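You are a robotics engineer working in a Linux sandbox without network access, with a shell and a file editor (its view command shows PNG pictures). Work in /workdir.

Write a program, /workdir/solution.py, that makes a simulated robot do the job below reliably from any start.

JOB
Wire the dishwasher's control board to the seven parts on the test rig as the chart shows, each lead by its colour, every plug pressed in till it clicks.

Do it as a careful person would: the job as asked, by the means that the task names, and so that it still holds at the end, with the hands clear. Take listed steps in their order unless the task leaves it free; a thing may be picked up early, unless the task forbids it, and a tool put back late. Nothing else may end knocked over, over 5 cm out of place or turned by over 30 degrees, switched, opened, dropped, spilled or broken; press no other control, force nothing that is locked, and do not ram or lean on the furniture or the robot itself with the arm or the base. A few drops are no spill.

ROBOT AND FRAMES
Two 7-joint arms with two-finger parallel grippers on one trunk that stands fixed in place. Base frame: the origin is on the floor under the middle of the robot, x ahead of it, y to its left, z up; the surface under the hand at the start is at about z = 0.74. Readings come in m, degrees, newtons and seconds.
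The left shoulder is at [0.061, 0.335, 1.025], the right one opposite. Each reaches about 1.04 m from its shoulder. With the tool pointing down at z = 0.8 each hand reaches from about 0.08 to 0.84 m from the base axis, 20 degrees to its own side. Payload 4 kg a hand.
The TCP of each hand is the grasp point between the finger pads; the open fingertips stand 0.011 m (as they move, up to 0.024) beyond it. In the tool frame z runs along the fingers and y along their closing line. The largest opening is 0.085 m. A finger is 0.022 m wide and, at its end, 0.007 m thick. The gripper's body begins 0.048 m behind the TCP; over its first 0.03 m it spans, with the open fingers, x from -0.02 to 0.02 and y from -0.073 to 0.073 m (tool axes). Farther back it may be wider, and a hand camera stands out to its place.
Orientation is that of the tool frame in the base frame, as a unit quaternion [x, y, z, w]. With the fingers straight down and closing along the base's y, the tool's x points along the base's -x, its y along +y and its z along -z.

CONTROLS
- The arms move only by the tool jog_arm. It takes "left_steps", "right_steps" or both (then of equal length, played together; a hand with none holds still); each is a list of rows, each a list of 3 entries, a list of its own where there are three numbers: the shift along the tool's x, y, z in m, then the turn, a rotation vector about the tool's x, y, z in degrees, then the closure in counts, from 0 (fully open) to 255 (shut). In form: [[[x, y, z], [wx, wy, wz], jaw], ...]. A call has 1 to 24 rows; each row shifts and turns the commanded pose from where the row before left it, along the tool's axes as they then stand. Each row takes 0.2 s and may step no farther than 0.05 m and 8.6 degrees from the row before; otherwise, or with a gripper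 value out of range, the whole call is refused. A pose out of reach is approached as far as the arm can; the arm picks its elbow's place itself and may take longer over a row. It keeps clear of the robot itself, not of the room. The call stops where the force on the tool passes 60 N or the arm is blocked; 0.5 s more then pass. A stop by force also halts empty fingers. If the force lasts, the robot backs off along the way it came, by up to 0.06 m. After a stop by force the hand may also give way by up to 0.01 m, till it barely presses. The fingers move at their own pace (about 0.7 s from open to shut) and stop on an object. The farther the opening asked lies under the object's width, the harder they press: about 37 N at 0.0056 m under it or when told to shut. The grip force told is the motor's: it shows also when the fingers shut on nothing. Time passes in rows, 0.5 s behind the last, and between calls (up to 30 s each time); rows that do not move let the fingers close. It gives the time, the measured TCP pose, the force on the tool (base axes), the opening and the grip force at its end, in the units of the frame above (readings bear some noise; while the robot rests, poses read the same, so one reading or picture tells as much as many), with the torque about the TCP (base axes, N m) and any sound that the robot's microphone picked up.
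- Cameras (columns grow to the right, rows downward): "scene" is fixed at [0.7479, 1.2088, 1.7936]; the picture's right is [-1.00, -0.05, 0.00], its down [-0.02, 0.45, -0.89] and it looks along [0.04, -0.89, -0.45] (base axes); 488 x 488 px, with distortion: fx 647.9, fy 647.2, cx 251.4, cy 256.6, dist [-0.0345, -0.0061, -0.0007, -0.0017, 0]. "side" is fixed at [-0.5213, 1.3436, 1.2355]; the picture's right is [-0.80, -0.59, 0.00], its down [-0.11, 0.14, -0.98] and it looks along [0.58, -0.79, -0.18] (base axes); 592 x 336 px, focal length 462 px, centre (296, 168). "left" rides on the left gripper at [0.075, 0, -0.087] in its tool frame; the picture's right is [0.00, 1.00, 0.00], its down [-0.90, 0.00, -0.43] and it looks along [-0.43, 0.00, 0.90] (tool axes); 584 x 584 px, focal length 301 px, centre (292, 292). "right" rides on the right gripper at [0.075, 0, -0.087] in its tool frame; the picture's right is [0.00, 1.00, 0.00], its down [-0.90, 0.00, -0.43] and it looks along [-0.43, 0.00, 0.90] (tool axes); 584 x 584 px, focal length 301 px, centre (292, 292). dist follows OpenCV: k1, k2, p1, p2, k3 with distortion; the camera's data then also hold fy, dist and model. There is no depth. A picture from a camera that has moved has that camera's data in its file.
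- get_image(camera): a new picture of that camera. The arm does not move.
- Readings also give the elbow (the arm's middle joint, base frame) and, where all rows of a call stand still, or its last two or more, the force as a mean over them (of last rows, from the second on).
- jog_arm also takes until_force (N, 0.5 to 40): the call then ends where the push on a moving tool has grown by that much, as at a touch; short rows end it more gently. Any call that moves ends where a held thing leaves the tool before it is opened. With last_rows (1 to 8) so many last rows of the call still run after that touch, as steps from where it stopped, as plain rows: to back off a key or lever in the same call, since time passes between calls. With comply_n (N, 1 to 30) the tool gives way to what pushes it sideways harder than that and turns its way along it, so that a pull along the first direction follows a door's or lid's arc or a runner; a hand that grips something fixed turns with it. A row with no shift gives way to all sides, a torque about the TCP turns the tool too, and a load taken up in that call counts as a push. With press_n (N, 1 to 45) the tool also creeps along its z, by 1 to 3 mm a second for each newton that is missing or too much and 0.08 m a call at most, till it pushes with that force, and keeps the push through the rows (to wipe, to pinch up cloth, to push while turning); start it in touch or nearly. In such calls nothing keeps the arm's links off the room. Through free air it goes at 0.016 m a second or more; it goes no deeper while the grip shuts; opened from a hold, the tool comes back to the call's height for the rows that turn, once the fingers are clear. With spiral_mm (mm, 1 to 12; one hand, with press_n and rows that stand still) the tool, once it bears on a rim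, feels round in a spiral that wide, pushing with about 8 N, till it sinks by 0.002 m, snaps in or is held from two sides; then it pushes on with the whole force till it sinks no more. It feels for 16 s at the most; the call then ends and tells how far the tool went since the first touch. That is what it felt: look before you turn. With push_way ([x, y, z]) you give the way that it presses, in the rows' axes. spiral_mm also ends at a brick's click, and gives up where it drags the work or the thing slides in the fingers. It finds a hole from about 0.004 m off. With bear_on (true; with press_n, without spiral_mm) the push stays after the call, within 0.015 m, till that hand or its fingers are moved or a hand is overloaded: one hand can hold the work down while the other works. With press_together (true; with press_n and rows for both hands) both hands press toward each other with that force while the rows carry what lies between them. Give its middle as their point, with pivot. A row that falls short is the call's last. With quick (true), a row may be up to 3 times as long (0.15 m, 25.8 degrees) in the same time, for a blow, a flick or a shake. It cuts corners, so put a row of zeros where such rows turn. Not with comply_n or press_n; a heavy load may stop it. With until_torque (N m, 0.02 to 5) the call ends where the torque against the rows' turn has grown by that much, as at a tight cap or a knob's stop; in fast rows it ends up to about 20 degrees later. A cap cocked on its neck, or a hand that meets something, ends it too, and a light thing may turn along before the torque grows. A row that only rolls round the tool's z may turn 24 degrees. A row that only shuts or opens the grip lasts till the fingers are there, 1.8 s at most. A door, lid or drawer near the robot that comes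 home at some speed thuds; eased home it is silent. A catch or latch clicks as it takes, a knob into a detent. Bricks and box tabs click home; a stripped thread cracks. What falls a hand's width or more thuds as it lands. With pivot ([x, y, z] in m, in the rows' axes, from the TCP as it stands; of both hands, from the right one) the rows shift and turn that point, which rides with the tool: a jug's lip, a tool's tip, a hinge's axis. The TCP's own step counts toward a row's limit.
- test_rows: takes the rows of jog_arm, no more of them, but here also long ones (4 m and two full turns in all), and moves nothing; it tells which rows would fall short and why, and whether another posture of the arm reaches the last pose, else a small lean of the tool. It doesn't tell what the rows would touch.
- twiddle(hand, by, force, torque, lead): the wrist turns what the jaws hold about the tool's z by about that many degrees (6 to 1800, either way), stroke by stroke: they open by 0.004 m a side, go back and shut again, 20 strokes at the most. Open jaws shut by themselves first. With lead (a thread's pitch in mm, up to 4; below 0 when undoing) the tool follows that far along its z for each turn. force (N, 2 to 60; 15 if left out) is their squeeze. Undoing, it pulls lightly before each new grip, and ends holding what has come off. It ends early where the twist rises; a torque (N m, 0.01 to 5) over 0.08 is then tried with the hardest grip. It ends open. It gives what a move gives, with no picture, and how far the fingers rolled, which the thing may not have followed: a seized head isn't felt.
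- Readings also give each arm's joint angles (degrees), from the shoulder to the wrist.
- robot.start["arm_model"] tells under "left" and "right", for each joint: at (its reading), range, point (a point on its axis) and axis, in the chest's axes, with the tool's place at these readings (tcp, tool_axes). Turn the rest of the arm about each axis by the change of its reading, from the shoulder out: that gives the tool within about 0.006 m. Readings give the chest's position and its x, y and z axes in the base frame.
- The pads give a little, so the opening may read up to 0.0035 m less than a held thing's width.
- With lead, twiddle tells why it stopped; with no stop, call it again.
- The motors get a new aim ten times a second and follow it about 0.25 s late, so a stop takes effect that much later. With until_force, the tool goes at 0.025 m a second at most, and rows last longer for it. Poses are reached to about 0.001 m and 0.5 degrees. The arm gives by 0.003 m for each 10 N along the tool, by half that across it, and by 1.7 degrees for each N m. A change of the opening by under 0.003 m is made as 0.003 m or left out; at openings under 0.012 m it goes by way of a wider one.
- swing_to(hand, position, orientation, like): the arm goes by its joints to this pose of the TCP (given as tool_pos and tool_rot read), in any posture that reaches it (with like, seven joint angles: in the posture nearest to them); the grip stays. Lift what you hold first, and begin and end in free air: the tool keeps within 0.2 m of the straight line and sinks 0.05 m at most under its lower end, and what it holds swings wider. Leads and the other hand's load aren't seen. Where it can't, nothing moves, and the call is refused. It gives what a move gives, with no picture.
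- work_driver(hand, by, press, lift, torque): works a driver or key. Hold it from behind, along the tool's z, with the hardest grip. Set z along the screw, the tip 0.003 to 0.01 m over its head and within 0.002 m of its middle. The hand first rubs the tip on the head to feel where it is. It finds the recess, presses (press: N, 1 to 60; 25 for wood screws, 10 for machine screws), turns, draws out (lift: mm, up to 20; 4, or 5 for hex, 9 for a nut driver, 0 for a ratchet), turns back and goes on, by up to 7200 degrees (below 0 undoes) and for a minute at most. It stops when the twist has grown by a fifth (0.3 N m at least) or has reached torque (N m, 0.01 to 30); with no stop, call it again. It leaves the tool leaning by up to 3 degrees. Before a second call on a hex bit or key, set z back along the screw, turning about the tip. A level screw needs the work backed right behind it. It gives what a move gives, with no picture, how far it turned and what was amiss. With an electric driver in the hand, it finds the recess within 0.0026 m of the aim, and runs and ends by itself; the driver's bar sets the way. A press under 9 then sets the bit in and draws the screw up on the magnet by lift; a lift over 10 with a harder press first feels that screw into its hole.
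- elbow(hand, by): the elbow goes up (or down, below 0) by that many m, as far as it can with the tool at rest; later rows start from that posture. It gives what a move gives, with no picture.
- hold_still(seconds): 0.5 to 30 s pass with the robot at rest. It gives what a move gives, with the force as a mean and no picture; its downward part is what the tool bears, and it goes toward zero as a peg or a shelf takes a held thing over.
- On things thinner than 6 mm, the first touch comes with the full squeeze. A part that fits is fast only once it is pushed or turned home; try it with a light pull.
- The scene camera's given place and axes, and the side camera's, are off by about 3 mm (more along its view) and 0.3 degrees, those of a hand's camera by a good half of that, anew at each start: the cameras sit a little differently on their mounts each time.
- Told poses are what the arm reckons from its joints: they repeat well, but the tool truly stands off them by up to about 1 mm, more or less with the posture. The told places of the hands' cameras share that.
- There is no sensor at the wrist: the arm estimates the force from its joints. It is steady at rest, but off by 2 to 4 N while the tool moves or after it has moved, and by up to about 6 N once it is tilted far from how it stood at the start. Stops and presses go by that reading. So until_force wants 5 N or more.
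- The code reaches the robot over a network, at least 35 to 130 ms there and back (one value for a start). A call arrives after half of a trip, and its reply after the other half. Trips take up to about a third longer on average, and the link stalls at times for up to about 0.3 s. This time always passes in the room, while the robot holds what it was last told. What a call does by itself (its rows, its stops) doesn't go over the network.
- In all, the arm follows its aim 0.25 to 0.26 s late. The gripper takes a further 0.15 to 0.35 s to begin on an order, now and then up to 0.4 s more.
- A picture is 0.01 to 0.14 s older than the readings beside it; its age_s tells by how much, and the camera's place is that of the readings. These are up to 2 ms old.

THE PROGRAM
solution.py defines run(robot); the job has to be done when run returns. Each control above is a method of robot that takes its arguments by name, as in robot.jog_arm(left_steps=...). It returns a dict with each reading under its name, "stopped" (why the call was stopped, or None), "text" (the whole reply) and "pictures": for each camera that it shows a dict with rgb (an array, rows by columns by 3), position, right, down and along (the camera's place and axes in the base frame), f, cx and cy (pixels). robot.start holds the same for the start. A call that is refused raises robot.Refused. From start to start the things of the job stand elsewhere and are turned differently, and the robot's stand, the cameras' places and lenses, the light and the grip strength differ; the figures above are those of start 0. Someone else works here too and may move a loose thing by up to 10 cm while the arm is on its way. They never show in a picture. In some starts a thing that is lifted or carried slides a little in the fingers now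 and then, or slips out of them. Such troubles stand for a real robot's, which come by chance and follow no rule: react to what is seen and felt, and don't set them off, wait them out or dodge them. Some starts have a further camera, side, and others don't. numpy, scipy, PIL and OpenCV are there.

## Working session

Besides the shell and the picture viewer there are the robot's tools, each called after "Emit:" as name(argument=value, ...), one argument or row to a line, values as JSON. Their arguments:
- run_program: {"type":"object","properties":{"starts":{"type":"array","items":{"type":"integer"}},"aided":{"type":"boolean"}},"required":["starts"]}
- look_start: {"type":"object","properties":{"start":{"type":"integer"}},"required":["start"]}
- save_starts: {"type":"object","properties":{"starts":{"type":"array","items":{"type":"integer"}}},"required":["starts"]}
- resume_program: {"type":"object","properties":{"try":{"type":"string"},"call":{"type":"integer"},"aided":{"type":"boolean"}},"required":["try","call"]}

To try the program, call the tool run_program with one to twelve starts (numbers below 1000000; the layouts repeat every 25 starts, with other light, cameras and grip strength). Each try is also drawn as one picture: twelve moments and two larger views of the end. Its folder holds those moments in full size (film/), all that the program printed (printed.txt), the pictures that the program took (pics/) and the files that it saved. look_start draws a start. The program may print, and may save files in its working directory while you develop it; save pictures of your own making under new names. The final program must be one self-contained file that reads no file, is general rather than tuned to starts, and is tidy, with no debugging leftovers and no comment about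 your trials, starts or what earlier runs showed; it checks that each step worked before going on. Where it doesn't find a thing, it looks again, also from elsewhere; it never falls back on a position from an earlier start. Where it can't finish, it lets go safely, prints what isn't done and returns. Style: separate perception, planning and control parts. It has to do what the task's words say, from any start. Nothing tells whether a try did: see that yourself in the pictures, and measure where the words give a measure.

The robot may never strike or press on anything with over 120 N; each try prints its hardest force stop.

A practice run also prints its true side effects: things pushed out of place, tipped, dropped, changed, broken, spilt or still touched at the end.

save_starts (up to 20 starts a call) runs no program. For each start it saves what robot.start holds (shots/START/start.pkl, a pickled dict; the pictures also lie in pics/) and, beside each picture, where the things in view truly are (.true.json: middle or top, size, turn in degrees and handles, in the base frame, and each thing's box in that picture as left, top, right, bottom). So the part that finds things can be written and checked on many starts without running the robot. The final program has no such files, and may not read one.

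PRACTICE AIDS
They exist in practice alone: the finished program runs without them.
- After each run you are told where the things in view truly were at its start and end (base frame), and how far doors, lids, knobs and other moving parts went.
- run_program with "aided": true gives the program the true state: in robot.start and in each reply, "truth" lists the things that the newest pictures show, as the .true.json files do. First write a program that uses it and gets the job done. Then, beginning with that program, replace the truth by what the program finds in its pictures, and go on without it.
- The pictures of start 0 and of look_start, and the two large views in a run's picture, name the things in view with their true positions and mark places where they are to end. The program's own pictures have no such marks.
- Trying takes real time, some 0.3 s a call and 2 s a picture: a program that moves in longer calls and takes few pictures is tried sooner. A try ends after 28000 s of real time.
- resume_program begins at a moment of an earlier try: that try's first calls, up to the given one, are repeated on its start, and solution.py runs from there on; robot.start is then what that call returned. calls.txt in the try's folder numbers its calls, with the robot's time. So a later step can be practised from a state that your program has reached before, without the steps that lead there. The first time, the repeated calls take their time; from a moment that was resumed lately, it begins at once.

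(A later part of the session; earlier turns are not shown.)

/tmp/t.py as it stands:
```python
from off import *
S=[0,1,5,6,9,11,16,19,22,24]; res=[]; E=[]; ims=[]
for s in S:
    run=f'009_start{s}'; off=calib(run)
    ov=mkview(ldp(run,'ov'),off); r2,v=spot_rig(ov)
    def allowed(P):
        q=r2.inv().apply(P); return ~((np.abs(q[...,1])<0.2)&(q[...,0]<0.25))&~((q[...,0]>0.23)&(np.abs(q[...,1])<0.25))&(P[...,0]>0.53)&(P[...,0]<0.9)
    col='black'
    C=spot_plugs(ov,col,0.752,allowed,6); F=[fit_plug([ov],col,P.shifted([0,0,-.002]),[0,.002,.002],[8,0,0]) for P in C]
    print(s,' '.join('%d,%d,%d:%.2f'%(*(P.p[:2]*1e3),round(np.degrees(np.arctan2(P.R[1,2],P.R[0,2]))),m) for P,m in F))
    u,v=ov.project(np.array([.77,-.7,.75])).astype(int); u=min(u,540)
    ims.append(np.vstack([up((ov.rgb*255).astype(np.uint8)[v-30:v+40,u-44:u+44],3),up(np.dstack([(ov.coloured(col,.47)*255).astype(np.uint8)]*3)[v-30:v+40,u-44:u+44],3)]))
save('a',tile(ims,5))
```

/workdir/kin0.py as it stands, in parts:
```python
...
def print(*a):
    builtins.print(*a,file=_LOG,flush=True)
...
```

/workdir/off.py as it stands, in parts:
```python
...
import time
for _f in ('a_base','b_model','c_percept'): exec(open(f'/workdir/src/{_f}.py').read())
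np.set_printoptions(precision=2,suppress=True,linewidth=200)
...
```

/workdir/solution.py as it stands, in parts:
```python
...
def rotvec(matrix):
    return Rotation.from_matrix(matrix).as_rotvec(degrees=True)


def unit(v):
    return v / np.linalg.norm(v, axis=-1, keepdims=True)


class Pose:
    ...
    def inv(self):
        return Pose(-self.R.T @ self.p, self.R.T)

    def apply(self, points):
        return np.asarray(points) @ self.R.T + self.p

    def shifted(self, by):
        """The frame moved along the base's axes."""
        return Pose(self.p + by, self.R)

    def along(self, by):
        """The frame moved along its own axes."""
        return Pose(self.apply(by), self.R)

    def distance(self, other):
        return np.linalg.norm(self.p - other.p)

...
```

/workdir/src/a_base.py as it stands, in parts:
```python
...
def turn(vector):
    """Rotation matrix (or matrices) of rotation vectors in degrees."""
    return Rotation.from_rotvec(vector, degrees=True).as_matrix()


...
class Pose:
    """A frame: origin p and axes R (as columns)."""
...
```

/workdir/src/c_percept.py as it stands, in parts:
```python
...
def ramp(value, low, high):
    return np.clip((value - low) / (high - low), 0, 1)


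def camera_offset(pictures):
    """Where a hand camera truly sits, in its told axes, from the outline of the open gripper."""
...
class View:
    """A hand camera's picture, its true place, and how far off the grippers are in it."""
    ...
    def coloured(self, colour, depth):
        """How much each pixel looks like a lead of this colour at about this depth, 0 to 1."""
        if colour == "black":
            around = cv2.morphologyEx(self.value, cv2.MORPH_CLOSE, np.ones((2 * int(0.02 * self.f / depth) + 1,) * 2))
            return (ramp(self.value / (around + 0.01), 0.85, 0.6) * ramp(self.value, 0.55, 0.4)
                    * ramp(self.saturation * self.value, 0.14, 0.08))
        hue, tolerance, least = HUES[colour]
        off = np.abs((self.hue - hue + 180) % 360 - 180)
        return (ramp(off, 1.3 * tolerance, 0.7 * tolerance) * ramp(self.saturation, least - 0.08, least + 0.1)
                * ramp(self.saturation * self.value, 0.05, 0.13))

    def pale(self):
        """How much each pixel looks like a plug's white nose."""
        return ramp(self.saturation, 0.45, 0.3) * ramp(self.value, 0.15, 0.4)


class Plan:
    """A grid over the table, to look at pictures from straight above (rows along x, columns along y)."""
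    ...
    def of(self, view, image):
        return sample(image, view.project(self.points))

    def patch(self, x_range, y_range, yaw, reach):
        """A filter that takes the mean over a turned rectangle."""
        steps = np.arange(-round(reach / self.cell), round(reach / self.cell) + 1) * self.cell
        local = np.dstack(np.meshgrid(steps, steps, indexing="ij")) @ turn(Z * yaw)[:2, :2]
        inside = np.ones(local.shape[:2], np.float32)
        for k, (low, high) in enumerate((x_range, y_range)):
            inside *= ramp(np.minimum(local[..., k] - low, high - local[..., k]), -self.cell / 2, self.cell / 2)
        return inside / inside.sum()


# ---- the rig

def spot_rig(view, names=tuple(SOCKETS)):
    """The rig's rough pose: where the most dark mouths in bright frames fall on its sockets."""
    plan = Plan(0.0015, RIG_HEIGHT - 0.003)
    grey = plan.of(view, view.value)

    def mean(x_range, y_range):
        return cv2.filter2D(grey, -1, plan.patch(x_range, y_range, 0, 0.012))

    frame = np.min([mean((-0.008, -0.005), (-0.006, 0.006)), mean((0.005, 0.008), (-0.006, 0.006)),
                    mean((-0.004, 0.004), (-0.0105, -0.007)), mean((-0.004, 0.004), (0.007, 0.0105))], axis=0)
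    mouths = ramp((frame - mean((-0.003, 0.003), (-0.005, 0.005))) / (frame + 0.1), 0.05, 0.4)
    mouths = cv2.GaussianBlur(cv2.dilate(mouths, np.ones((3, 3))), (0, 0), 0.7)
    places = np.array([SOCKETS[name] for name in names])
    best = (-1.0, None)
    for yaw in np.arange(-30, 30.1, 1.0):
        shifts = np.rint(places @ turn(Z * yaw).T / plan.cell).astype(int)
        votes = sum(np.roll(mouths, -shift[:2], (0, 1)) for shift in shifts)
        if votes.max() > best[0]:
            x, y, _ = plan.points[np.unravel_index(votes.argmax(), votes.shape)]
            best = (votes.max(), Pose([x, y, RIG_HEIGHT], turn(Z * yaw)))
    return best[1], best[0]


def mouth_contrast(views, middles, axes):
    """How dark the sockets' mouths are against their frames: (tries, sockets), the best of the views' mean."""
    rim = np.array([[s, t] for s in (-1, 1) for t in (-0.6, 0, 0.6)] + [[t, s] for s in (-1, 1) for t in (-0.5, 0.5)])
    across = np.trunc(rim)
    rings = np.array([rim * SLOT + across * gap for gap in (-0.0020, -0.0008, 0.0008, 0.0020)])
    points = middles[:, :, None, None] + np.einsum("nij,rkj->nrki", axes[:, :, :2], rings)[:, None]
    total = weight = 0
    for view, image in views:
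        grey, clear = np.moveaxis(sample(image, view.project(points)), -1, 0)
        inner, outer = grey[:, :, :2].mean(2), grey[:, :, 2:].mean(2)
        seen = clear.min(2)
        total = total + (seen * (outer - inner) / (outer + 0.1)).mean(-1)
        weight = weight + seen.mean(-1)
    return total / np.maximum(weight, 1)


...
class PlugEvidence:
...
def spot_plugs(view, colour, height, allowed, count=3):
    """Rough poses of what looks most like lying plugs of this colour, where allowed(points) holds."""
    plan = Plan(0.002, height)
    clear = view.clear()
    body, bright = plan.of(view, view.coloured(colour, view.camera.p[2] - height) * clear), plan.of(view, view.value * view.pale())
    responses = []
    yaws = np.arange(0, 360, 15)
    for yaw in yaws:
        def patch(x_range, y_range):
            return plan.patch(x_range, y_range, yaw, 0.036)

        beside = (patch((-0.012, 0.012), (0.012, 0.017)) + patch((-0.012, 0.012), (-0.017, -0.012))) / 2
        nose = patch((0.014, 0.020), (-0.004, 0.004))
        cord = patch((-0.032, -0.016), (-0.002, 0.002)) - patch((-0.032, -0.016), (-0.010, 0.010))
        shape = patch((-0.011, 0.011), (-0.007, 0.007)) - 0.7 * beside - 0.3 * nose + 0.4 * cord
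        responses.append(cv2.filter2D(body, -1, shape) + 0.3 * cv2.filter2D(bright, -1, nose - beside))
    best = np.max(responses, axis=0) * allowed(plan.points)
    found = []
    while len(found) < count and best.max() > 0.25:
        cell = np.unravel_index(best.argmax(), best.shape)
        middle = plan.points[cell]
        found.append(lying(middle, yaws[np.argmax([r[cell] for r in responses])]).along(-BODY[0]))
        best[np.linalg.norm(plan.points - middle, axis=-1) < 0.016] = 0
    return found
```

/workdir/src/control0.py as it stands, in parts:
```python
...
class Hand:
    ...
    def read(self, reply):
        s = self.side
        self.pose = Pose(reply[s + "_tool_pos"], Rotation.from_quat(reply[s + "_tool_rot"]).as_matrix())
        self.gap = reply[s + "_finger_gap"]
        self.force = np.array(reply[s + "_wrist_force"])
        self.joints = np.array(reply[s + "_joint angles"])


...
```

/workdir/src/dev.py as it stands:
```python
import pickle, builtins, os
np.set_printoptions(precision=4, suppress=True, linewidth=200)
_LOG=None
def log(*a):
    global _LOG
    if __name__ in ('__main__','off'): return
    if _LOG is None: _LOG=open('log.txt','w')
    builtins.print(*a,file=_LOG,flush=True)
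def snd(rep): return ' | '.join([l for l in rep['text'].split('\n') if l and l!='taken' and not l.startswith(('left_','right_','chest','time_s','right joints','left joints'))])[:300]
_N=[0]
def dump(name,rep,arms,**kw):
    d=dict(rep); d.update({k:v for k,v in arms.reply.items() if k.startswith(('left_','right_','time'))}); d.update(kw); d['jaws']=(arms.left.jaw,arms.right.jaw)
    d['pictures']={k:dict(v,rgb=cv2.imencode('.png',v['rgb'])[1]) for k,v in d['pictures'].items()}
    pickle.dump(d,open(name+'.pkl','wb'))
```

View /workdir/v/a.png

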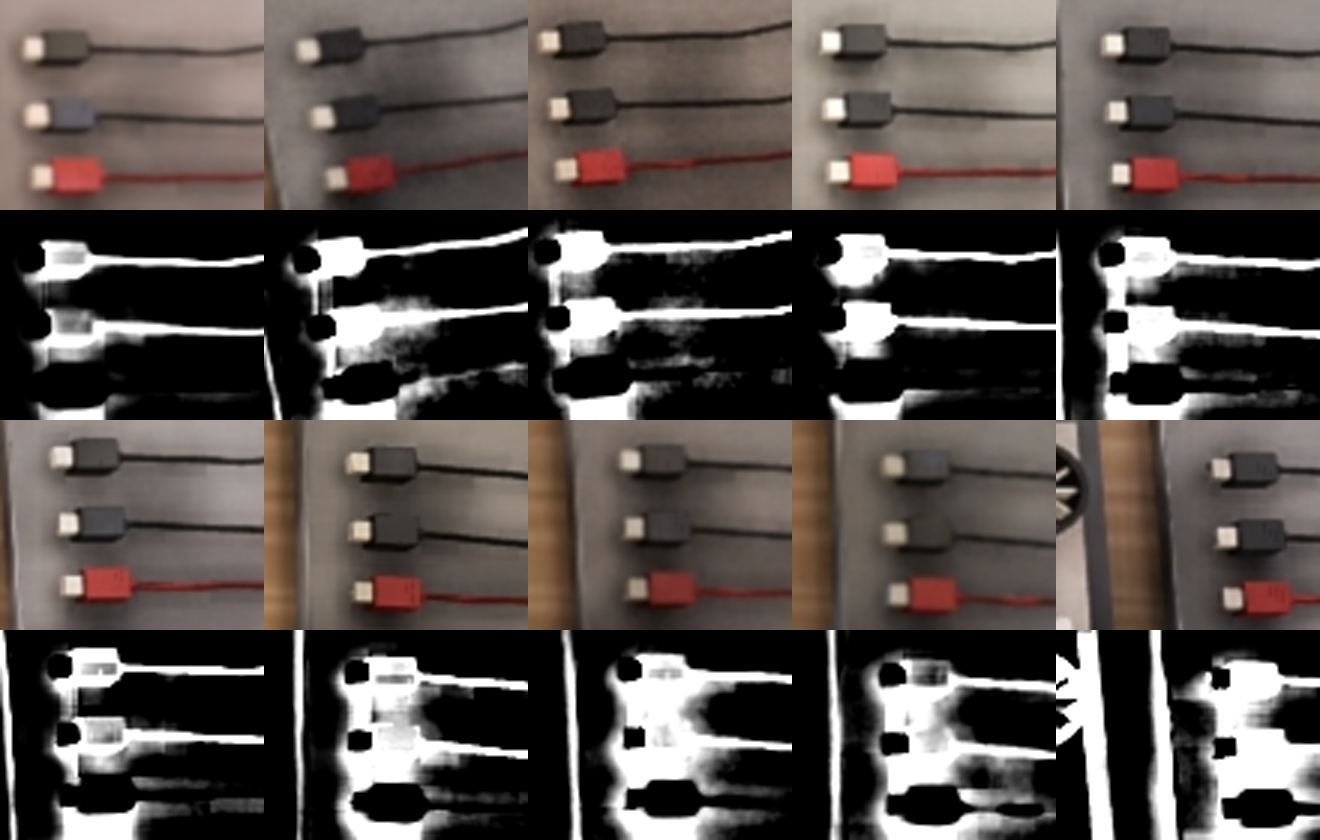

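```bash
cd /workdir && python3 - <<'E'
s=open('src/c_percept.py').read()
s=s.replace('''            around = cv2.morphologyEx(self.value, cv2.MORPH_CLOSE, np.ones((2 * int(0.02 * self.f / depth) + 1,) * 2))
            return (ramp(self.value / (around + 0.01), 0.85, 0.6) * ramp(self.value, 0.55, 0.4)
                    * ramp(self.saturation * self.value, 0.14, 0.08))
''','''            around = cv2.medianBlur(np.uint8(self.value * 255), 2 * int(0.03 * self.f / max(depth, 0.1)) + 1) / np.float32(255)
            dark = np.maximum(ramp(self.value / (around + 0.01), 0.92, 0.62), ramp(self.value, 0.24, 0.14))
            return dark * ramp(self.value, 0.55, 0.4) * ramp(self.saturation * self.value, 0.14, 0.08)
''')
i=s.index("    body, bright = plan.of"); j=s.index("    best = np.max(responses")
s=s[:i]+'''    body = plan.of(view, view.coloured(colour, view.camera.p[2] - height) * clear)
    bright = plan.of(view, view.value * view.pale())
    responses = []
    yaws = np.arange(0, 360, 10)
    for yaw in yaws:
        def mean(image, x_range, y_range):
            return cv2.filter2D(image, -1, plan.patch(x_range, y_range, yaw, 0.036))

        def stands_out(image, x_range, half_width, beside):
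            sides = [mean(image, x_range, sorted(s * np.array(beside))) for s in (-1, 1)]
            return mean(image, x_range, (-half_width, half_width)) - np.maximum(*sides)

        responses.append(stands_out(body, (-0.011, 0.011), 0.007, (0.012, 0.016))
                         + 0.6 * stands_out(body, (-0.034, -0.016), 0.0015, (0.005, 0.009))
                         + 0.5 * ramp(stands_out(bright, (0.014, 0.020), 0.004, (0.009, 0.013)), 0, 0.3))
'''+s[j:]
s=s.replace("best.max() > 0.25","best.max() > 0.5").replace("axis=-1) < 0.016]","axis=-1) < 0.02]").replace("plan = Plan(0.002, height)","plan = Plan(0.002, height, low=(0.5, -0.96), high=(0.94, 0.2))")
open('src/c_percept.py','w').write(s)
E
sed -i "s/col='black'/col=sys.argv[1]/; s/^from off import \*/from off import *\nimport sys/; s/allowed,6)/allowed,4)/" /tmp/t.py; time python3 /tmp/t.py black;  python3 /tmp/t.py orange | head -4; python3 /tmp/t.py blue | head -4
```

```text
0 795,-650,88:0.89 618,-818,160:0.41 854,85,-2:0.33 799,79,-162:0.23
1 794,-657,96:0.99 818,79,-174:0.24 756,-662,97:0.86 865,85,6:0.31
5 799,-644,92:1.03 761,-647,92:0.97 824,76,-15:0.25 719,-826,177:0.11
6 584,45,-163:0.32 821,44,-20:0.27 790,44,-18:0.28 616,44,-171:0.20
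9 796,-664,87:1.03 784,-832,14:0.41 852,-94,96:0.18 751,55,-15:0.51
11 801,-667,88:1.06 833,83,7:0.38 787,78,2:0.26 810,68,-14:0.31
16 823,56,-17:0.30 849,-859,-90:0.20 795,57,-14:0.27 723,57,-168:0.45
19 671,-590,168:0.35 799,-713,85:0.26 668,-638,163:0.10 692,-590,167:0.33
22 793,55,-13:0.31 635,-595,-1:0.28 828,55,-12:0.34 697,66,25:0.25
24 794,-721,88:0.97 747,-2,-17:0.50 649,-3,-17:0.36 606,-3,-16:0.28
0 796,-91,-92:0.53 834,-91,-92:0.51 768,-91,-158:0.43 825,72,13:-0.07
1 826,-95,-99:0.64 789,-90,-98:0.63 850,88,28:-0.01 760,-87,-159:0.34
5 797,-93,-86:0.88 835,-91,-86:0.93 835,-74,-82:0.14 797,-76,-83:0.14
6 794,-121,-88:0.78 832,-121,-89:0.83 825,44,12:0.04 834,65,55:0.15
0 614,-649,90:0.73 652,-649,90:0.81 681,-648,40:0.28 609,-646,-5:0.12
1 651,-675,97:0.64 614,-680,97:0.60 681,-670,40:0.17 636,-833,164:0.03
5 656,-653,94:0.62 618,-655,94:0.58 684,-647,37:0.10 613,-650,-16:0.02
6 653,-652,89:0.86 615,-653,89:0.81 653,-671,89:0.17 659,-721,-80:0.18
real	0m23.803s
user	0m23.708s
sys	0m0.137s
```

```bash
cd /workdir && python3 - <<'E'
s=open('src/c_percept.py').read()
i=s.index("    def patch(self"); j=s.index("# ---- the rig")
s=s[:i]+'''    def mean(self, image, offsets, yaw=0.0):
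        """For every cell, the image's mean at these offsets from it, turned by yaw."""
        shifts = np.rint(np.array(offsets)[:, :2] @ turn(Z * yaw)[:2, :2].T / self.cell).astype(int)
        return sum(np.roll(image, -shift, (0, 1)) for shift in shifts) / len(shifts)


def grid(xs, ys):
    """All pairs of these millimetre values, in metres."""
    return [(x / 1000, y / 1000) for x in xs for y in ys]


'''+s[j:]
i=s.index("    grey = plan.of(view, view.value)"); j=s.index("def mouth_contrast")
s=s[:i]+'''    grey = plan.of(view, view.value)
    frame = np.min([plan.mean(grey, grid([s * 6], (-4.5, 0, 4.5))) for s in (-1, 1)]
                   + [plan.mean(grey, grid((-3, 0, 3), [s * 9])) for s in (-1, 1)], axis=0)
    mouths = ramp((frame - plan.mean(grey, grid((-1.5, 1.5), (-3, 0, 3)))) / (frame + 0.1), 0.05, 0.4)
    mouths = cv2.GaussianBlur(cv2.dilate(mouths, np.ones((2, 2))), (0, 0), 0.8)
    best = (-1.0, None)
    for yaw in np.arange(-30, 30.1, 1.0):
        votes = plan.mean(mouths, [SOCKETS[name] for name in names], yaw)
        if votes.max() > best[0]:
            x, y, _ = plan.points[np.unravel_index(votes.argmax(), votes.shape)]
            best = (votes.max(), Pose([x, y, RIG_HEIGHT], turn(Z * yaw)))
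    return best[1], best[0]


'''+s[j:]
i=s.index("    body = plan.of(view, view.coloured"); j=s.index("    best = np.max(responses")
s=s[:i]+'''    body = plan.of(view, cv2.GaussianBlur(view.coloured(colour, view.camera.p[2] - height) * clear, (0, 0), 0.7))
    bright = plan.of(view, view.value * view.pale())
    least_nose = 0.0 if colour == "black" else 0.3
    responses = []
    yaws = np.arange(0, 360, 10)
    for yaw in yaws:
        def stands_out(image, inner, *around):
            return plan.mean(image, inner, yaw) - np.max([plan.mean(image, a, yaw) for a in around], axis=0)

        block = stands_out(body, grid((-8, 0, 8), (-5, 5)), *(grid((-8, 0, 8), [y]) for y in (-15, 15)))
        cord = stands_out(body, grid((-20, -26, -32), [0]), *(grid((-20, -26, -32), [y]) for y in (-8, 8)))
        nose = stands_out(bright, grid([17], (-2, 2)), *(grid([x], [y]) for x, y in ((17, -12), (17, 12), (29, 0), (4, 0))))
        responses.append(ramp(block, -0.1, 1) * (0.2 + ramp(cord, 0, 1)) * (least_nose + ramp(nose, 0.03, 0.3)))
'''+s[j:]
s=s.replace("best.max() > 0.5","best.max() > 0.03")
open('src/c_percept.py','w').write(s)
E
time python3 /tmp/t.py black;  python3 /tmp/t.py orange | head -3; python3 /tmp/t.py blue | head -3
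```

```text
0 795,-650,88:0.89 557,-825,175:0.22 620,-827,-149:0.27 757,-650,89:0.62
1 794,-657,96:0.99 756,-662,97:0.86 870,78,-10:0.24 876,-820,-77:0.17
5 799,-644,92:1.03 761,-647,92:0.97 867,-808,24:0.33 844,87,4:0.27
6 848,56,4:0.25 797,-653,88:1.02 759,-652,88:0.94 855,-821,5:0.40
9 796,-664,86:1.03 849,-832,20:0.40 756,-841,-147:0.32 854,54,-15:0.48
11 801,-667,87:1.06 763,-667,88:0.82 859,-640,94:0.15 847,-844,-110:0.48
16 855,68,2:0.20 848,-864,-88:0.14 797,-685,85:1.02 725,71,146:0.29
19 843,-861,-107:0.37 798,-688,85:0.89 578,-157,-155:0.22 845,79,-22:0.33
22 697,66,25:0.25 726,67,149:0.33 847,-865,-88:0.34 722,-113,-7:0.32
24 794,-721,88:0.97 551,10,169:0.23 578,-653,-176:0.25 635,8,154:0.33
0 834,-92,-91:0.51 796,-91,-92:0.53 768,-92,-156:0.42 843,-57,62:0.35
1 826,-97,-98:0.65 789,-90,-98:0.63 760,-87,-159:0.34 847,83,21:0.03
5 797,-93,-86:0.88 835,-91,-86:0.93 816,70,28:0.12 835,-74,-82:0.14
0 614,-649,91:0.73 652,-648,89:0.81 681,-648,40:0.28 658,-687,-74:0.38
1 651,-675,97:0.64 613,-679,97:0.60 681,-670,40:0.17 663,-712,-65:0.25
5 655,-652,95:0.62 618,-654,94:0.58 685,-649,38:0.10 650,-691,-108:0.18
real	0m6.486s
user	0m6.592s
sys	0m0.113s
```

```bash
cd /workdir && cat > src/d_plan.py <<'E'


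# ======================================================================================
# Planning
# ======================================================================================

OPEN, ROUND_BODY, ROUND_NOSE, SHUT = 0, 165, 185, 255       # closures
BODY_GAP, NOSE_GAP = (0.0145, 0.0190), (0.0040, 0.0075)     # openings on a well held plug
UPRIGHT = turn(180 * X)                 # a plug's axes as it goes into a socket
SLANT = 33                              # of the right hand to a plug that it is to press in
WORKING = UPRIGHT @ turn(SLANT * Y)     # the right hand then; its camera looks straight down
CAMERA = Pose([0.075, 0, -0.087])       # in the tool frame
SHOULDER = {"left": np.array([0.061, 0.335, 1.025]), "right": np.array([0.061, -0.335, 1.025])}
WRIST, WRIST_REACH = 0.31, 0.712        # the wrist's distance behind the TCP, and its reach
LEFT_POSTURE = [-40, 66, -58, 93, 132, -58, -54]            # elbow out, forearm level
CRUISE = 0.96                           # a height at which fingertips clear the plugged leads
HANGING = Pose([0.046, 0.004, 0.248], turn(19 * Z))         # a lead's free plug, from its upright one


def body_grasp(slant):
    """The right tool in a plug's frame, on the body's narrow sides, slant degrees off its length."""
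    axes = turn(slant * Y)
    tips = -Z * (0.0025 + 0.011 * axes[0, 2]) + X * 0.004 * max(0, (slant - SLANT) / (90 - SLANT))
    return Pose(tips - TIP * axes[:, 2], axes)


def nose_grasp(droop):
    """The left tool in a plug's frame, from the side, on the flats of the nose."""
    axes = turn(droop * -X) @ np.array([-Z, -X, Y]).T
    corner = 0.0015 * Z + (0.009 - 0.0002 * droop) * Y
    return Pose(corner - 0.011 * axes[:, 0] - TIP * axes[:, 2], axes)


def within_reach(pose, side, axis=None):
    """The tool pose, turned about its fingertips (and this axis) till the wrist can get there."""
    tips = pose.apply(TIP * Z)
    if axis is None:
        axis = unit(np.cross(Z, SHOULDER[side] - tips))
    for angle in range(36):
        R = turn(axis * angle) @ pose.R
        if np.linalg.norm(tips - (WRIST + TIP) * R[:, 2] - SHOULDER[side]) < WRIST_REACH:
            break
    return Pose(tips - TIP * R[:, 2], R)


def looking_from(place):
    """The right tool's pose that puts its camera at this place, looking down."""
    return within_reach(Pose(place, WORKING) @ CAMERA.inv(), "right")


def heading(pose):
    """How far the right tool is rolled from its working attitude, seen from above."""
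    return np.degrees(np.arctan2(pose.R[0, 1], -pose.R[1, 1]))


def route(start, goal, height):
    """Up to the height, across, and down; the wrist never rolls the back way round."""
    way = [start.shifted(Z * max(0, height - start.p[2])), goal.shifted(Z * max(0, height - goal.p[2]))]
    if abs(heading(goal) - heading(start)) > 120:
        way.insert(1, Pose((way[0].p + way[1].p) / 2, turn(Z * (heading(goal) + heading(start)) / 2) @ UPRIGHT @ turn(10 * Y)))
    return way + [goal]


def nearest_twin(plug, axes):
    """A plug is the same when turned half round its length: the frame nearer to these axes."""
    return plug if plug.R[:, 0] @ axes[:, 0] >= 0 else plug @ Pose(R=turn(180 * Z))


class Layout:
    """The places of the work, which follow the rig."""

    def __init__(self, rig):
        self.rig = rig
        self.tray_height = rig.p[2] - TRAY_BELOW_RIG
        beside = rig.p[1] + 0.24
        self.regrip = Pose([0.61, beside, 1.10], turn(27 * Y) @ UPRIGHT)
        self.dangle = Pose([0.60, beside, 1.125], UPRIGHT)
        self.left_wait = Pose([0.61, beside + 0.13, 1.07], UPRIGHT) @ nose_grasp(0)

    def seat(self, socket):
        """A plug's frame when it is home in this socket."""
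        return self.rig @ Pose(SOCKETS[socket], UPRIGHT)

    def off_rig(self, points):
        """Whether these points lie on the table, clear of the rig and of the chart behind it."""
        local = self.rig.inv().apply(points)
        return (np.abs(local[..., 1]) > np.where(local[..., 0] < 0.23, 0.2, 0.25)) & (points[..., 0] > 0.53)
E
cat > src/e_control.py <<'E'


# ======================================================================================
# Control
# ======================================================================================

class Trouble(Exception):
    """A step did not work."""


class Hand:
    """One arm's latest readings, the closure last asked of it, and the plug that it holds."""

    def __init__(self, side):
        self.side, self.jaw = side, OPEN
        self.held = None                    # the plug's frame in the tool frame
        self.camera_offset = np.zeros(3)

    def read(self, reply):
        side = self.side
        self.pose = Pose(reply[side + "_tool_pos"], Rotation.from_quat(reply[side + "_tool_rot"]).as_matrix())
        self.gap = reply[side + "_finger_gap"]
        self.force = np.array(reply[side + "_wrist_force"])

    @property
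    def plug(self):
        return self.pose @ self.held

    def placing(self, plug):
        """The tool pose that puts the held plug at this frame."""
        return plug @ self.held.inv()

    def grips(self, gaps):
        return gaps[0] < self.gap < gaps[1]


class Arms:
    """The robot's calls, in terms of poses in the base frame."""

    def __init__(self, robot):
        self.robot = robot
        self.left, self.right = self.hands = Hand("left"), Hand("right")
        self.note(robot.start)

    def note(self, reply):
        for hand in self.hands:
            hand.read(reply)
        self.reply = reply
        return reply

    @staticmethod
    def rows(ways, step, swivel):
        rows = {hand: [] for hand in ways}
        at = {hand: hand.pose for hand in ways}
        for goals in zip(*ways.values()):
            need = max(max(at[h].distance(g) / step, at[h].angle(g) / swivel) for h, g in zip(ways, goals))
            count = int(np.ceil(need - 1e-6))
            for hand, goal in zip(ways, goals):
                R = at[hand].R
                shift, twist = (goal.p - at[hand].p) / max(count, 1), rotvec(R.T @ goal.R) / max(count, 1)
                for _ in range(count):
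                    rows[hand].append([(R.T @ shift).tolist(), twist.tolist(), hand.jaw])
                    R = R @ turn(twist)
                at[hand] = goal
        return rows

    def move(self, ways, step=0.04, swivel=7.5, **options):
        """Takes each hand through its list of poses, in step with the other."""
        rows = self.rows(ways, step, swivel)
        for first in range(0, max(map(len, rows.values())), 24):
            steps = {hand.side + "_steps": its[first:first + 24] for hand, its in rows.items()}
            if self.note(self.robot.jog_arm(**steps, **options))["stopped"]:
                break
        return self.reply

    def go(self, ways, within=0.006, **pace):
        """As move, but makes up for what is missing at the end, and checks the arrival."""
        self.move(ways, **pace)
        for last in (False, False, True):
            amiss = {h: way[-1:] for h, way in ways.items()
                     if h.pose.distance(way[-1]) > within + 0.002 * last or h.pose.angle(way[-1]) > 1 + 250 * within + last}
            if not amiss:
                return
            if last or self.reply["stopped"]:
                raise Trouble(f"an arm did not arrive ({self.reply['stopped']})")
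            self.move(amiss, **pace)

    def swing(self, hand, pose, like):
        self.note(self.robot.swing_to(hand=hand.side, position=pose.p.tolist(), like=like,
                                      orientation=Rotation.from_matrix(pose.R).as_quat().tolist()))

    def stay(self, hand, rows=1, **options):
        steps = {hand.side + "_steps": [[[0, 0, 0], [0, 0, 0], hand.jaw]] * rows}
        return self.note(self.robot.jog_arm(**steps, **options))

    def grip(self, hand, jaw):
        hand.jaw = jaw
        self.stay(hand)

    def press(self, hand, way, force, **options):
        """Pushes along this base direction; tells whether something snapped."""
        reply = self.stay(hand, 6, press_n=force, push_way=(hand.pose.R.T @ way).tolist(), **options)
        return any("snap" in line or "click" in line for line in reply["text"].splitlines() if line.startswith("heard"))

    def picture(self, hand):
        return self.robot.get_image(camera=hand.side)["pictures"][hand.side]

    def view(self, hand, picture=None):
        return View(picture or self.picture(hand), hand.camera_offset, [(h.pose, h.gap) for h in self.hands])
E
cat > src/f_task.py <<'E'


# ======================================================================================
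# The job
# ======================================================================================

class Job:
    def __init__(self, robot):
        self.arms = Arms(robot)
        self.left, self.right = self.arms.hands
        self.seated = set()

    def prepare(self):
        """Brings the arms into their working postures, calibrates the cameras and finds the rig."""
        arms, left, right = self.arms, self.left, self.right
        first = arms.robot.start["pictures"]
        arms.swing(left, Pose([0.56, 0.1, 1.05], UPRIGHT @ nose_grasp(0).R), LEFT_POSTURE)
        left.camera_offset = camera_offset([first["left"], arms.picture(left)])
        arms.go({right: [Pose([0.5, -0.42, 1.08], turn(-100 * Z) @ UPRIGHT), looking_from([0.60, -0.39, 1.22])]}, swivel=8.4)
        picture = arms.picture(right)
        right.camera_offset = camera_offset([first["right"], picture])
        self.overview = arms.view(right, picture)
        rig, votes = spot_rig(self.overview)
        views = []
        for side in (0.06, -0.06):
            arms.go({right: [looking_from(rig.apply([0.02, side, 0.23]))]})
            views.append(arms.view(right))
        rig, contrast = fit_rig(views + [self.overview], rig, list(SOCKETS), [0.002, 0.002, 0.003, 0.6])
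        self.layout = Layout(rig)

    def find_lying(self, colour, view):
        height = self.layout.tray_height + 0.006
        found = [fit_plug([view], colour, guess, [0, 0.002, 0.002], [8, 0, 0])
                 for guess in spot_plugs(view, colour, height, self.layout.off_rig, 6 if colour == "black" else 3)]
        return [plug for plug, match in found if match > (0.75 if colour == "black" else 0.48) and match > 0.75 * max(m for _, m in found)]

    def pick(self, colour):
        arms, right = self.arms, self.right
        plugs = self.find_lying(colour, self.overview)
        if not plugs:
            arms.go({right: route(right.pose, looking_from([0.66, -0.66, 1.02]), CRUISE)})
            plugs = self.find_lying(colour, arms.view(right))
        plug = min(plugs, key=lambda p: p.p[0])
        right.jaw = ROUND_BODY
        grasp = within_reach(plug @ body_grasp(90), "right")
        arms.go({right: route(right.pose, grasp.along([0, 0, -0.06]), CRUISE)})
        view = arms.view(right)
        plug = min(self.find_lying(colour, view), key=plug.distance)
        grasp = within_reach(plug @ body_grasp(90), "right")
        grasp = grasp.shifted(Z * abs(grasp.R[2, 1]) * 0.012)
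        arms.go({right: [grasp.along([0, 0, -0.02]), grasp]}, step=0.015, within=0.0015)
        arms.grip(right, SHUT)
        if not right.grips(BODY_GAP):
            raise Trouble("the right hand missed the plug")
        held = right.pose.inv() @ plug
        right.held = Pose(held.p * [1, 0, 1], turn(Y * np.degrees(np.arctan2(held.R[0, 2], held.R[2, 2]))))

    def regrip(self, colour):
        arms, left, right, layout = self.arms, self.left, self.right, self.layout
        goal = right.placing(layout.regrip)
        arms.go({right: [right.pose.shifted(0.03 * Z)]}, step=0.015)
        left.jaw = ROUND_NOSE
        pinch = layout.regrip @ nose_grasp(20)
        way = route(right.pose, goal, 1.12)
        arms.go({right: way, left: [layout.left_wait] * (len(way) - 1) + [pinch.along([0, 0, -0.04])]}, within=0.002)
        plug, match = fit_plug([arms.view(left), arms.view(right)], colour, right.plug, [0.002, 0.001, 0.002], [0, 4, 0])
        pinch = plug @ nose_grasp(20)
        arms.go({left: [pinch.along([0, 0, -0.02]), pinch]}, step=0.012, within=0.001)
        arms.grip(left, SHUT)
        if not left.grips(NOSE_GAP):
            raise Trouble("the left hand missed the nose")
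        left.held = nose_grasp(20).inv()
        arms.grip(right, ROUND_BODY)
        arms.go({right: [plug @ body_grasp(slant) for slant in (70, 50, SLANT)]}, within=0.001)
        self.hand_over()

    def hand_over(self):
        arms, left, right = self.arms, self.left, self.right
        arms.grip(right, SHUT)
        if not right.grips(BODY_GAP):
            raise Trouble("the right hand missed the plug")
        right.held = body_grasp(SLANT).inv()
        arms.grip(left, ROUND_NOSE)
        left.held = None

    def catch(self, colour):
        arms, left, right, layout = self.arms, self.left, self.right, self.layout
        plug = layout.dangle @ HANGING
        ready = Pose(plug.p, UPRIGHT) @ nose_grasp(0)
        arms.go({left: [left.pose.along([0, 0, -0.07]), ready.along([0, 0, -0.11]), ready.along([0, 0, -0.07])],
                 right: [right.pose, right.placing(layout.dangle), right.placing(layout.dangle)]})
        arms.grip(left, 150)
        views = [arms.view(left)]
        plug, match = fit_plug(views, colour, plug, [0.012, 0.012, 0.006], [6, 6, 15])
        ready = Pose(plug.p, UPRIGHT) @ nose_grasp(0)
        arms.go({left: [ready.along([0, 0, -0.025])]}, step=0.02)
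        views.append(arms.view(left))
        plug, match = fit_plug(views, colour, plug, [0.002, 0.004, 0.002], [5, 5, 12])
        ready = Pose(plug.p, UPRIGHT) @ nose_grasp(0)
        arms.go({left: [ready]}, step=0.012, within=0.001)
        arms.grip(left, SHUT)
        if not left.grips(NOSE_GAP):
            raise Trouble("the left hand missed the nose")
        left.held = nose_grasp(0).inv()

    def carry_both(self, socket):
        arms, left, right = self.arms, self.left, self.right
        seat = self.layout.seat(socket)
        hover = within_reach(left.placing(Pose(seat.p + [-0.09, 0.105, 0.15], UPRIGHT)), "left", Z)
        above = right.placing(seat.shifted(0.06 * Z))
        arms.go({left: [left.pose.shifted(0.1 * Z), hover.shifted(0.05 * Z), hover],
                 right: [right.pose.shifted([0, -0.09, -0.04]), above.shifted(0.1 * Z), above]})

    def plug_in(self, colour, socket):
        arms, right = self.arms, self.right
        seat = self.layout.seat(socket)
        arms.go({right: [right.placing(seat.shifted(0.03 * Z))]})
        view = arms.view(right)
        fit_plug([view], colour, right.plug, [0.002, 0.001, 0.001], [0, 4, 0])
        fit_rig([view], self.layout.rig, [s for s in SOCKETS if s not in self.seated], [0.002, 0.002, 1e-6, 0.3])
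        arms.go({right: [right.placing(seat.shifted(0.013 * Z))]}, step=0.01, within=0.0008)
        snapped = arms.press(right, -Z, 35, spiral_mm=4)
        if not snapped:
            snapped = arms.press(right, -Z, 45)
        for _ in range(3):
            if right.force[2] > 6:
                arms.move({right: [right.pose.shifted(Z * 0.0002 * right.force[2])]}, step=0.004)
        if not snapped:
            raise Trouble(f"no click at {socket}")
        self.seated.add(socket)
        arms.grip(right, ROUND_BODY)
        right.held = None
        arms.move({right: [right.pose.along([0, 0, -0.05])]}, step=0.02)

    def take(self, colour):
        arms, left, right = self.arms, self.left, self.right
        ready = (left.plug @ body_grasp(SLANT)).along([0, 0, -0.05])
        arms.go({right: [ready.shifted(Y * (right.pose.p[1] - ready.p[1])), ready]})
        plug, match = fit_plug([arms.view(left), arms.view(right)], colour, left.plug, [0.001, 0.003, 0.002], [5, 0, 0])
        grasp = plug @ body_grasp(SLANT)
        arms.go({right: [grasp.along([0, 0, -0.025]), grasp]}, step=0.015, within=0.001)
        self.hand_over()
        arms.move({left: [left.pose.along([0, 0, -0.05])]}, step=0.025)

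    def wire(self, colour):
        arms, left, right = self.arms, self.left, self.right
        board, part = CHART[colour]
        self.pick(colour)
        self.regrip(colour)
        self.catch(colour)
        self.carry_both(part)
        self.plug_in(colour, part)
        self.take(colour)
        seat = self.layout.seat(board)
        arms.go({left: [left.pose.along([0, 0, -0.08]).shifted(0.05 * Z), self.layout.left_wait],
                 right: [right.pose, right.placing(seat.shifted(0.09 * Z))]})
        self.plug_in(colour, board)


def run(robot):
    job = Job(robot)
    job.prepare()
    for colour in CHART:
        job.wire(colour)
    job.arms.go({job.right: route(job.right.pose, looking_from([0.60, -0.39, 1.15]), CRUISE)})
    job.arms.view(job.right)
E
cat > src/z_dev.py <<'E'


# ---- development logging (not part of the final program)
import pickle, builtins, traceback, time as _time
np.set_printoptions(precision=3, suppress=True, linewidth=250)
_LOG=[None]; _S={'n':0,'step':'','colour':'','truth':None}
def log(*a):
    if _LOG[0] is None: _LOG[0]=open('log.txt','w')
    builtins.print(*a,file=_LOG[0],flush=True)
def snd(rep): return ' | '.join([l for l in rep['text'].split('\n') if l and l!='taken' and not l.startswith(('left_','right_','chest','time_s','head'))])[:300]
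def _wrap(cls,name,after):
    f=getattr(cls,name)
    def g(self,*a,**k):
        r=f(self,*a,**k); after(self,r,*a,**k); return r
    setattr(cls,name,g)
def _mm(v): return (np.asarray(v)*1e3).round(1)
def _mv(s,r,ways,*a,**k):
    for h,w in ways.items():
        log('   mv',h.side[0],w[-1].p.round(3),'err',_mm(h.pose.p-w[-1].p),round(h.pose.angle(w[-1]),1),'q',np.array(r[h.side+'_joint angles']).astype(int),'f',h.force,'gap',h.gap,'t',r['time_s'],'c',_S['calls'](),snd(r))
_wrap(Arms,'move',_mv)
def _st(s,r,h,*a,**k):
    log('   stay',h.side[0],h.jaw,{x:k[x] for x in k if x!='push_way'},'gap',h.gap,'fl',s.left.force,'fr',s.right.force,'plug',_mm(h.plug.p) if h.held is not None else '','t',r['time_s'],'c',_S['calls'](),snd(r))
_wrap(Arms,'stay',_st)
def _picture(s,hand):
    rep=s.robot.get_image(camera=hand.side); _S['n']+=1; _S['truth']=rep.get('truth')
    d={k:v for k,v in s.reply.items() if k.startswith(('left_','right_','time'))}
    d.update(truth=rep.get('truth'),off={h.side:h.camera_offset for h in s.hands},held={h.side:None if h.held is None else (h.held.p,h.held.R) for h in s.hands},step=_S['step'],colour=_S['colour'])
    d['pictures']={k:dict(v,rgb=cv2.imencode('.png',v['rgb'])[1]) for k,v in rep['pictures'].items()}
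    pickle.dump(d,open('p%03d.pkl'%_S['n'],'wb')); log('   pic',_S['n'],hand.side[0])
    return rep['pictures'][hand.side]
Arms.picture=_picture
_view=Arms.view
def _v(s,*a,**k):
    v=_view(s,*a,**k); v.n=_S['n']; return v
Arms.view=_v
_fit_plug=fit_plug; _FITS=[]
def fit_plug(views,colour,guess,*a,**k):
    P,m=_fit_plug(views,colour,guess,*a,**k)
    T=[t for t in _S['truth'] or [] if t['name']==colour+' harness plug']; tx=''
    if T:
        t=min(T,key=lambda t:np.linalg.norm(P.apply([0,0,-.0075])-t['centre'])); tx='vs truth %s tilt %s yaw %s'%(_mm(P.apply([0,0,-.0075])-t['centre']),t.get('tilt'),t.get('yaw'))
    D=guess.inv()@P
    if m>0.45 or _S['step']!='pick': log('   fit',[v.n for v in views],'%.2f'%m,_mm(P.p),'d',_mm(D.p),rotvec(D.R).round(0),tx)
    _FITS.append(dict(step=_S['step'],colour=colour,views=[v.n for v in views],guess=(guess.p,guess.R),fit=(P.p,P.R),m=m,args=(a,k))); pickle.dump(_FITS,open('fits.pkl','wb'))
    return P,m
_fit_rig=fit_rig
def fit_rig(views,rig,names,*a,**k):
    r,c=_fit_rig(views,rig,names,*a,**k); log('   rig',_mm(r.p),'d',_mm(r.p-rig.p),rotvec(r.R)[2].round(2),c.round(1)); return r,c
def _step(name):
    f=getattr(Job,name)
    def g(self,*a,**k):
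        _S['step']=name
        if a and isinstance(a[0],str) and a[0] in CHART: _S['colour']=a[0]
        log('==',name,*[x for x in a if isinstance(x,str)],'t',self.arms.reply['time_s'],'call',_S['calls'](),'wall',int(_time.time()-_S['t0']))
        pickle.dump(dict(seated=getattr(self,'seated',None)),open('state.pkl','wb'))
        try: return f(self,*a,**k)
        except Trouble as e: log('!! TROUBLE',name,e); raise
    setattr(Job,name,g)
for _n in 'prepare pick regrip catch carry_both plug_in take unplug fetch check finish relay'.split():
    if hasattr(Job,_n): _step(_n)
class _Counted:
    def __init__(s,r): s.r=r; s.n=0; s.start=r.start; s.Refused=r.Refused
    def __getattr__(s,k):
        f=getattr(s.r,k)
        def g(**kw): s.n+=1; return f(**kw)
        return g
_run=run
def run(robot):
    r=_Counted(robot); _S['calls']=lambda:r.n; _S['t0']=_time.time()
    try: _run(r)
    except Exception: log(traceback.format_exc()); builtins.print(traceback.format_exc()[-200:])
    log('END wall',int(_time.time()-_S['t0']))
E
cat > build.sh <<'E'
#!/bin/bash
# build.sh [final]
cd /workdir
if [ "$1" = final ]; then cat src/[a-f]_*.py > solution.py; else cat src/[a-f]_*.py src/z_dev.py $1 > solution.py; fi
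python3 -c "import solution" && wc -l solution.py
E
chmod +x build.sh; rm src/control0.py src/dev.py; ./build.sh; sed -i "s/for _f in ('a_base','b_model','c_percept')/for _f in ('a_base','b_model','c_percept','d_plan')/" off.py; python3 - <<'E'
from off import *
def leftR(P,psi):
    t,w,n=P.T; s,c=np.sin(np.radians(psi)),np.cos(np.radians(psi))
    z=c*w-s*n; x=-c*n-s*w
    return np.array([x,np.cross(z,x),z]).T
print(nose_grasp(20).R,leftR(np.eye(3),20),nose_grasp(20).p*1e3, body_grasp(90).p*1e3,body_grasp(33).p*1e3)
print([heading(Pose(R=turn(Z*a)@WORKING)) for a in (-100,0,60)])
print((Pose(R=UPRIGHT)@HANGING).p,(Pose(R=UPRIGHT)@HANGING).R[:,0])
E
```

```text
817 solution.py
[[ 0.   -1.    0.  ]
 [-0.34  0.    0.94]
 [-0.94  0.   -0.34]] [[-0.   -1.    0.  ]
 [-0.34  0.    0.94]
 [-0.94  0.   -0.34]] [  0.   -14.26  20.22] [-20.5   0.  -13.5] [-13.34   0.   -29.04]
[np.float64(-100.0), np.float64(0.0), np.float64(59.99999999999999)]
[ 0.05 -0.   -0.25] [ 0.95 -0.33  0.  ]
```

Emit:
run_program(
  starts=[0,1,24],
  aided=true,
)

```text
start 0: the program ran to its end; ended at 58 s after 32 calls; force stops 0; side effects: tr blue lead a is still touched; tr blue lead b is still touched; picture: runs/010_start0/film.png
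truly, at the start (base frame, m): yellow harness lead middle [0.6, 0.013, 0.747]; yellow harness plug middle [0.581, -0.083, 0.75], turned -99.0 degrees; yellow harness plug middle [0.619, -0.083, 0.75], turned -88.0 degrees; blue harness lead middle [0.635, -0.754, 0.747]; blue harness plug middle [0.616, -0.658, 0.75], turned -90.0 degrees; blue harness plug middle [0.654, -0.658, 0.75], turned -92.0 degrees; green harness lead middle [0.672, 0.012, 0.747]; green harness plug middle [0.653, -0.084, 0.75], turned -93.0 degrees; green harness plug middle [0.691, -0.084, 0.75], turned -96.0 degrees; red harness lead middle [0.707, -0.753, 0.747]; red harness plug middle [0.688, -0.658, 0.75], turned -88.0 degrees; red harness plug middle [0.726, -0.658, 0.75], turned -87.0 degrees; purple harness lead middle [0.744, 0.012, 0.747]; purple harness plug middle [0.725, -0.084, 0.75], turned -99.0 degrees; purple harness plug middle [0.763, -0.084, 0.75], turned -88.0 degrees; black harness lead middle [0.779, -0.754, 0.747]
truly, at the end (base frame, m): yellow harness lead middle [0.6, 0.013, 0.747]; yellow harness plug middle [0.581, -0.083, 0.75], turned -99.0 degrees; blue harness lead middle [0.639, -0.157, 1.054]; blue harness plug middle [0.6, -0.145, 1.133], turned 0.0 degrees; blue harness plug middle [0.648, -0.136, 0.89], turned 173.0 degrees; green harness lead middle [0.672, 0.012, 0.747]; green harness plug middle [0.691, -0.084, 0.75], turned -96.0 degrees; red harness lead middle [0.707, -0.753, 0.747]; red harness plug middle [0.688, -0.658, 0.75], turned -84.0 degrees; red harness plug middle [0.726, -0.658, 0.75], turned -85.0 degrees; purple harness lead middle [0.744, 0.012, 0.747]; purple harness plug middle [0.725, -0.084, 0.75], turned -99.0 degrees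; purple harness plug middle [0.763, -0.084, 0.75], turned -88.0 degrees; black harness lead middle [0.779, -0.754, 0.747]; black harness plug middle [0.76, -0.658, 0.75], turned -90.0 degrees; black harness plug middle [0.798, -0.658, 0.75], turned -93.0 degrees
try: return f(self,*a,**k)
                ~^^^^^^^^^^^^^
  File "solution.py", line 682, in catch
    raise Trouble("the left hand missed the nose")
<run_path>.Trouble: the left hand missed the nose

start 1: the program ran to its end; ended at 66 s after 32 calls; force stops 0; side effects: tr blue lead a is still touched; tr blue lead b is still touched; picture: runs/010_start1/film.png
truly, at the start (base frame, m): yellow harness lead middle [0.607, 0.036, 0.747]; yellow harness plug middle [0.575, -0.056, 0.75], turned -106.0 degrees; yellow harness plug middle [0.613, -0.062, 0.75], turned -96.0 degrees; blue harness lead middle [0.645, -0.782, 0.747]; blue harness plug middle [0.613, -0.69, 0.75], turned -82.0 degrees; blue harness plug middle [0.651, -0.685, 0.75], turned -84.0 degrees; green harness lead middle [0.678, 0.026, 0.747]; green harness plug middle [0.647, -0.066, 0.75], turned -101.0 degrees; green harness plug middle [0.684, -0.071, 0.75], turned -103.0 degrees; red harness lead middle [0.716, -0.773, 0.747]; red harness plug middle [0.685, -0.681, 0.75], turned -81.0 degrees; red harness plug middle [0.722, -0.676, 0.75], turned -80.0 degrees; purple harness lead middle [0.749, 0.017, 0.747]; purple harness plug middle [0.718, -0.076, 0.75], turned -106.0 degrees; purple harness plug middle [0.756, -0.081, 0.75], turned -96.0 degrees; black harness lead middle [0.787, -0.764, 0.747]
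truly, at the end (base frame, m): yellow harness lead middle [0.607, 0.036, 0.747]; yellow harness plug middle [0.575, -0.056, 0.75], turned -106.0 degrees; yellow harness plug middle [0.613, -0.062, 0.75], turned -96.0 degrees; blue harness lead middle [0.643, -0.149, 1.053]; blue harness plug middle [0.601, -0.141, 1.133], turned 0.0 degrees; blue harness plug middle [0.646, -0.13, 0.888], turned -158.0 degrees; green harness lead middle [0.678, 0.026, 0.747]; green harness plug middle [0.647, -0.066, 0.75], turned -101.0 degrees; green harness plug middle [0.684, -0.071, 0.75], turned -103.0 degrees; red harness lead middle [0.716, -0.773, 0.747]; red harness plug middle [0.685, -0.681, 0.75], turned -83.0 degrees; red harness plug middle [0.722, -0.676, 0.75], turned -81.0 degrees; purple harness lead middle [0.749, 0.017, 0.747]; purple harness plug middle [0.718, -0.076, 0.75], turned -106.0 degrees; purple harness plug middle [0.756, -0.081, 0.75], turned -96.0 degrees; black harness lead middle [0.787, -0.764, 0.747]
try: return f(self,*a,**k)
                ~^^^^^^^^^^^^^
  File "solution.py", line 682, in catch
    raise Trouble("the left hand missed the nose")
<run_path>.Trouble: the left hand missed the nose

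start 24: the program ran to its end; ended at 125 s after 79 calls; force stops 0; side effects: tr red lead a is still touched; tr red lead b is still touched; picture: runs/010_start24/film.png
truly, at the start (base frame, m): yellow harness lead middle [0.594, -0.068, 0.747]; yellow harness plug middle [0.576, -0.164, 0.75], turned -98.0 degrees; yellow harness plug middle [0.614, -0.164, 0.75], turned -88.0 degrees; blue harness lead middle [0.632, -0.825, 0.747]; blue harness plug middle [0.613, -0.729, 0.75], turned -90.0 degrees; blue harness plug middle [0.651, -0.729, 0.75], turned -92.0 degrees; green harness lead middle [0.666, -0.068, 0.747]; green harness plug middle [0.648, -0.164, 0.75], turned -92.0 degrees; green harness plug middle [0.686, -0.163, 0.75], turned -95.0 degrees; red harness lead middle [0.703, -0.825, 0.747]; red harness plug middle [0.685, -0.729, 0.75], turned -88.0 degrees; red harness plug middle [0.723, -0.729, 0.75], turned -88.0 degrees; purple harness lead middle [0.738, -0.067, 0.747]; purple harness plug middle [0.72, -0.163, 0.75], turned -98.0 degrees; purple harness plug middle [0.758, -0.163, 0.75], turned -88.0 degrees; black harness lead middle [0.776, -0.825, 0.747]
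truly, at the end (base frame, m): yellow harness lead middle [0.594, -0.068, 0.747]; yellow harness plug middle [0.576, -0.164, 0.75], turned -98.0 degrees; yellow harness plug middle [0.614, -0.164, 0.75], turned -88.0 degrees; blue harness lead middle [0.68, -0.3, 0.801]; blue harness plug middle [0.756, -0.325, 0.782], turned 0.0 degrees; blue harness plug middle [0.581, -0.305, 0.788], turned 180.0 degrees; green harness lead middle [0.666, -0.068, 0.747]; green harness plug middle [0.648, -0.164, 0.75], turned -92.0 degrees; green harness plug middle [0.686, -0.163, 0.75], turned -95.0 degrees; red harness lead middle [0.64, -0.217, 1.055]; red harness plug middle [0.6, -0.203, 1.132], turned 0.0 degrees; red harness plug middle [0.648, -0.196, 0.894], turned -176.0 degrees; purple harness lead middle [0.738, -0.067, 0.747]; purple harness plug middle [0.72, -0.163, 0.75], turned -98.0 degrees; purple harness plug middle [0.758, -0.163, 0.75], turned -88.0 degrees; black harness lead middle [0.776, -0.825, 0.747]
try: return f(self,*a,**k)
                ~^^^^^^^^^^^^^
  File "solution.py", line 682, in catch
    raise Trouble("the left hand missed the nose")
<run_path>.Trouble: the left hand missed the nose
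```

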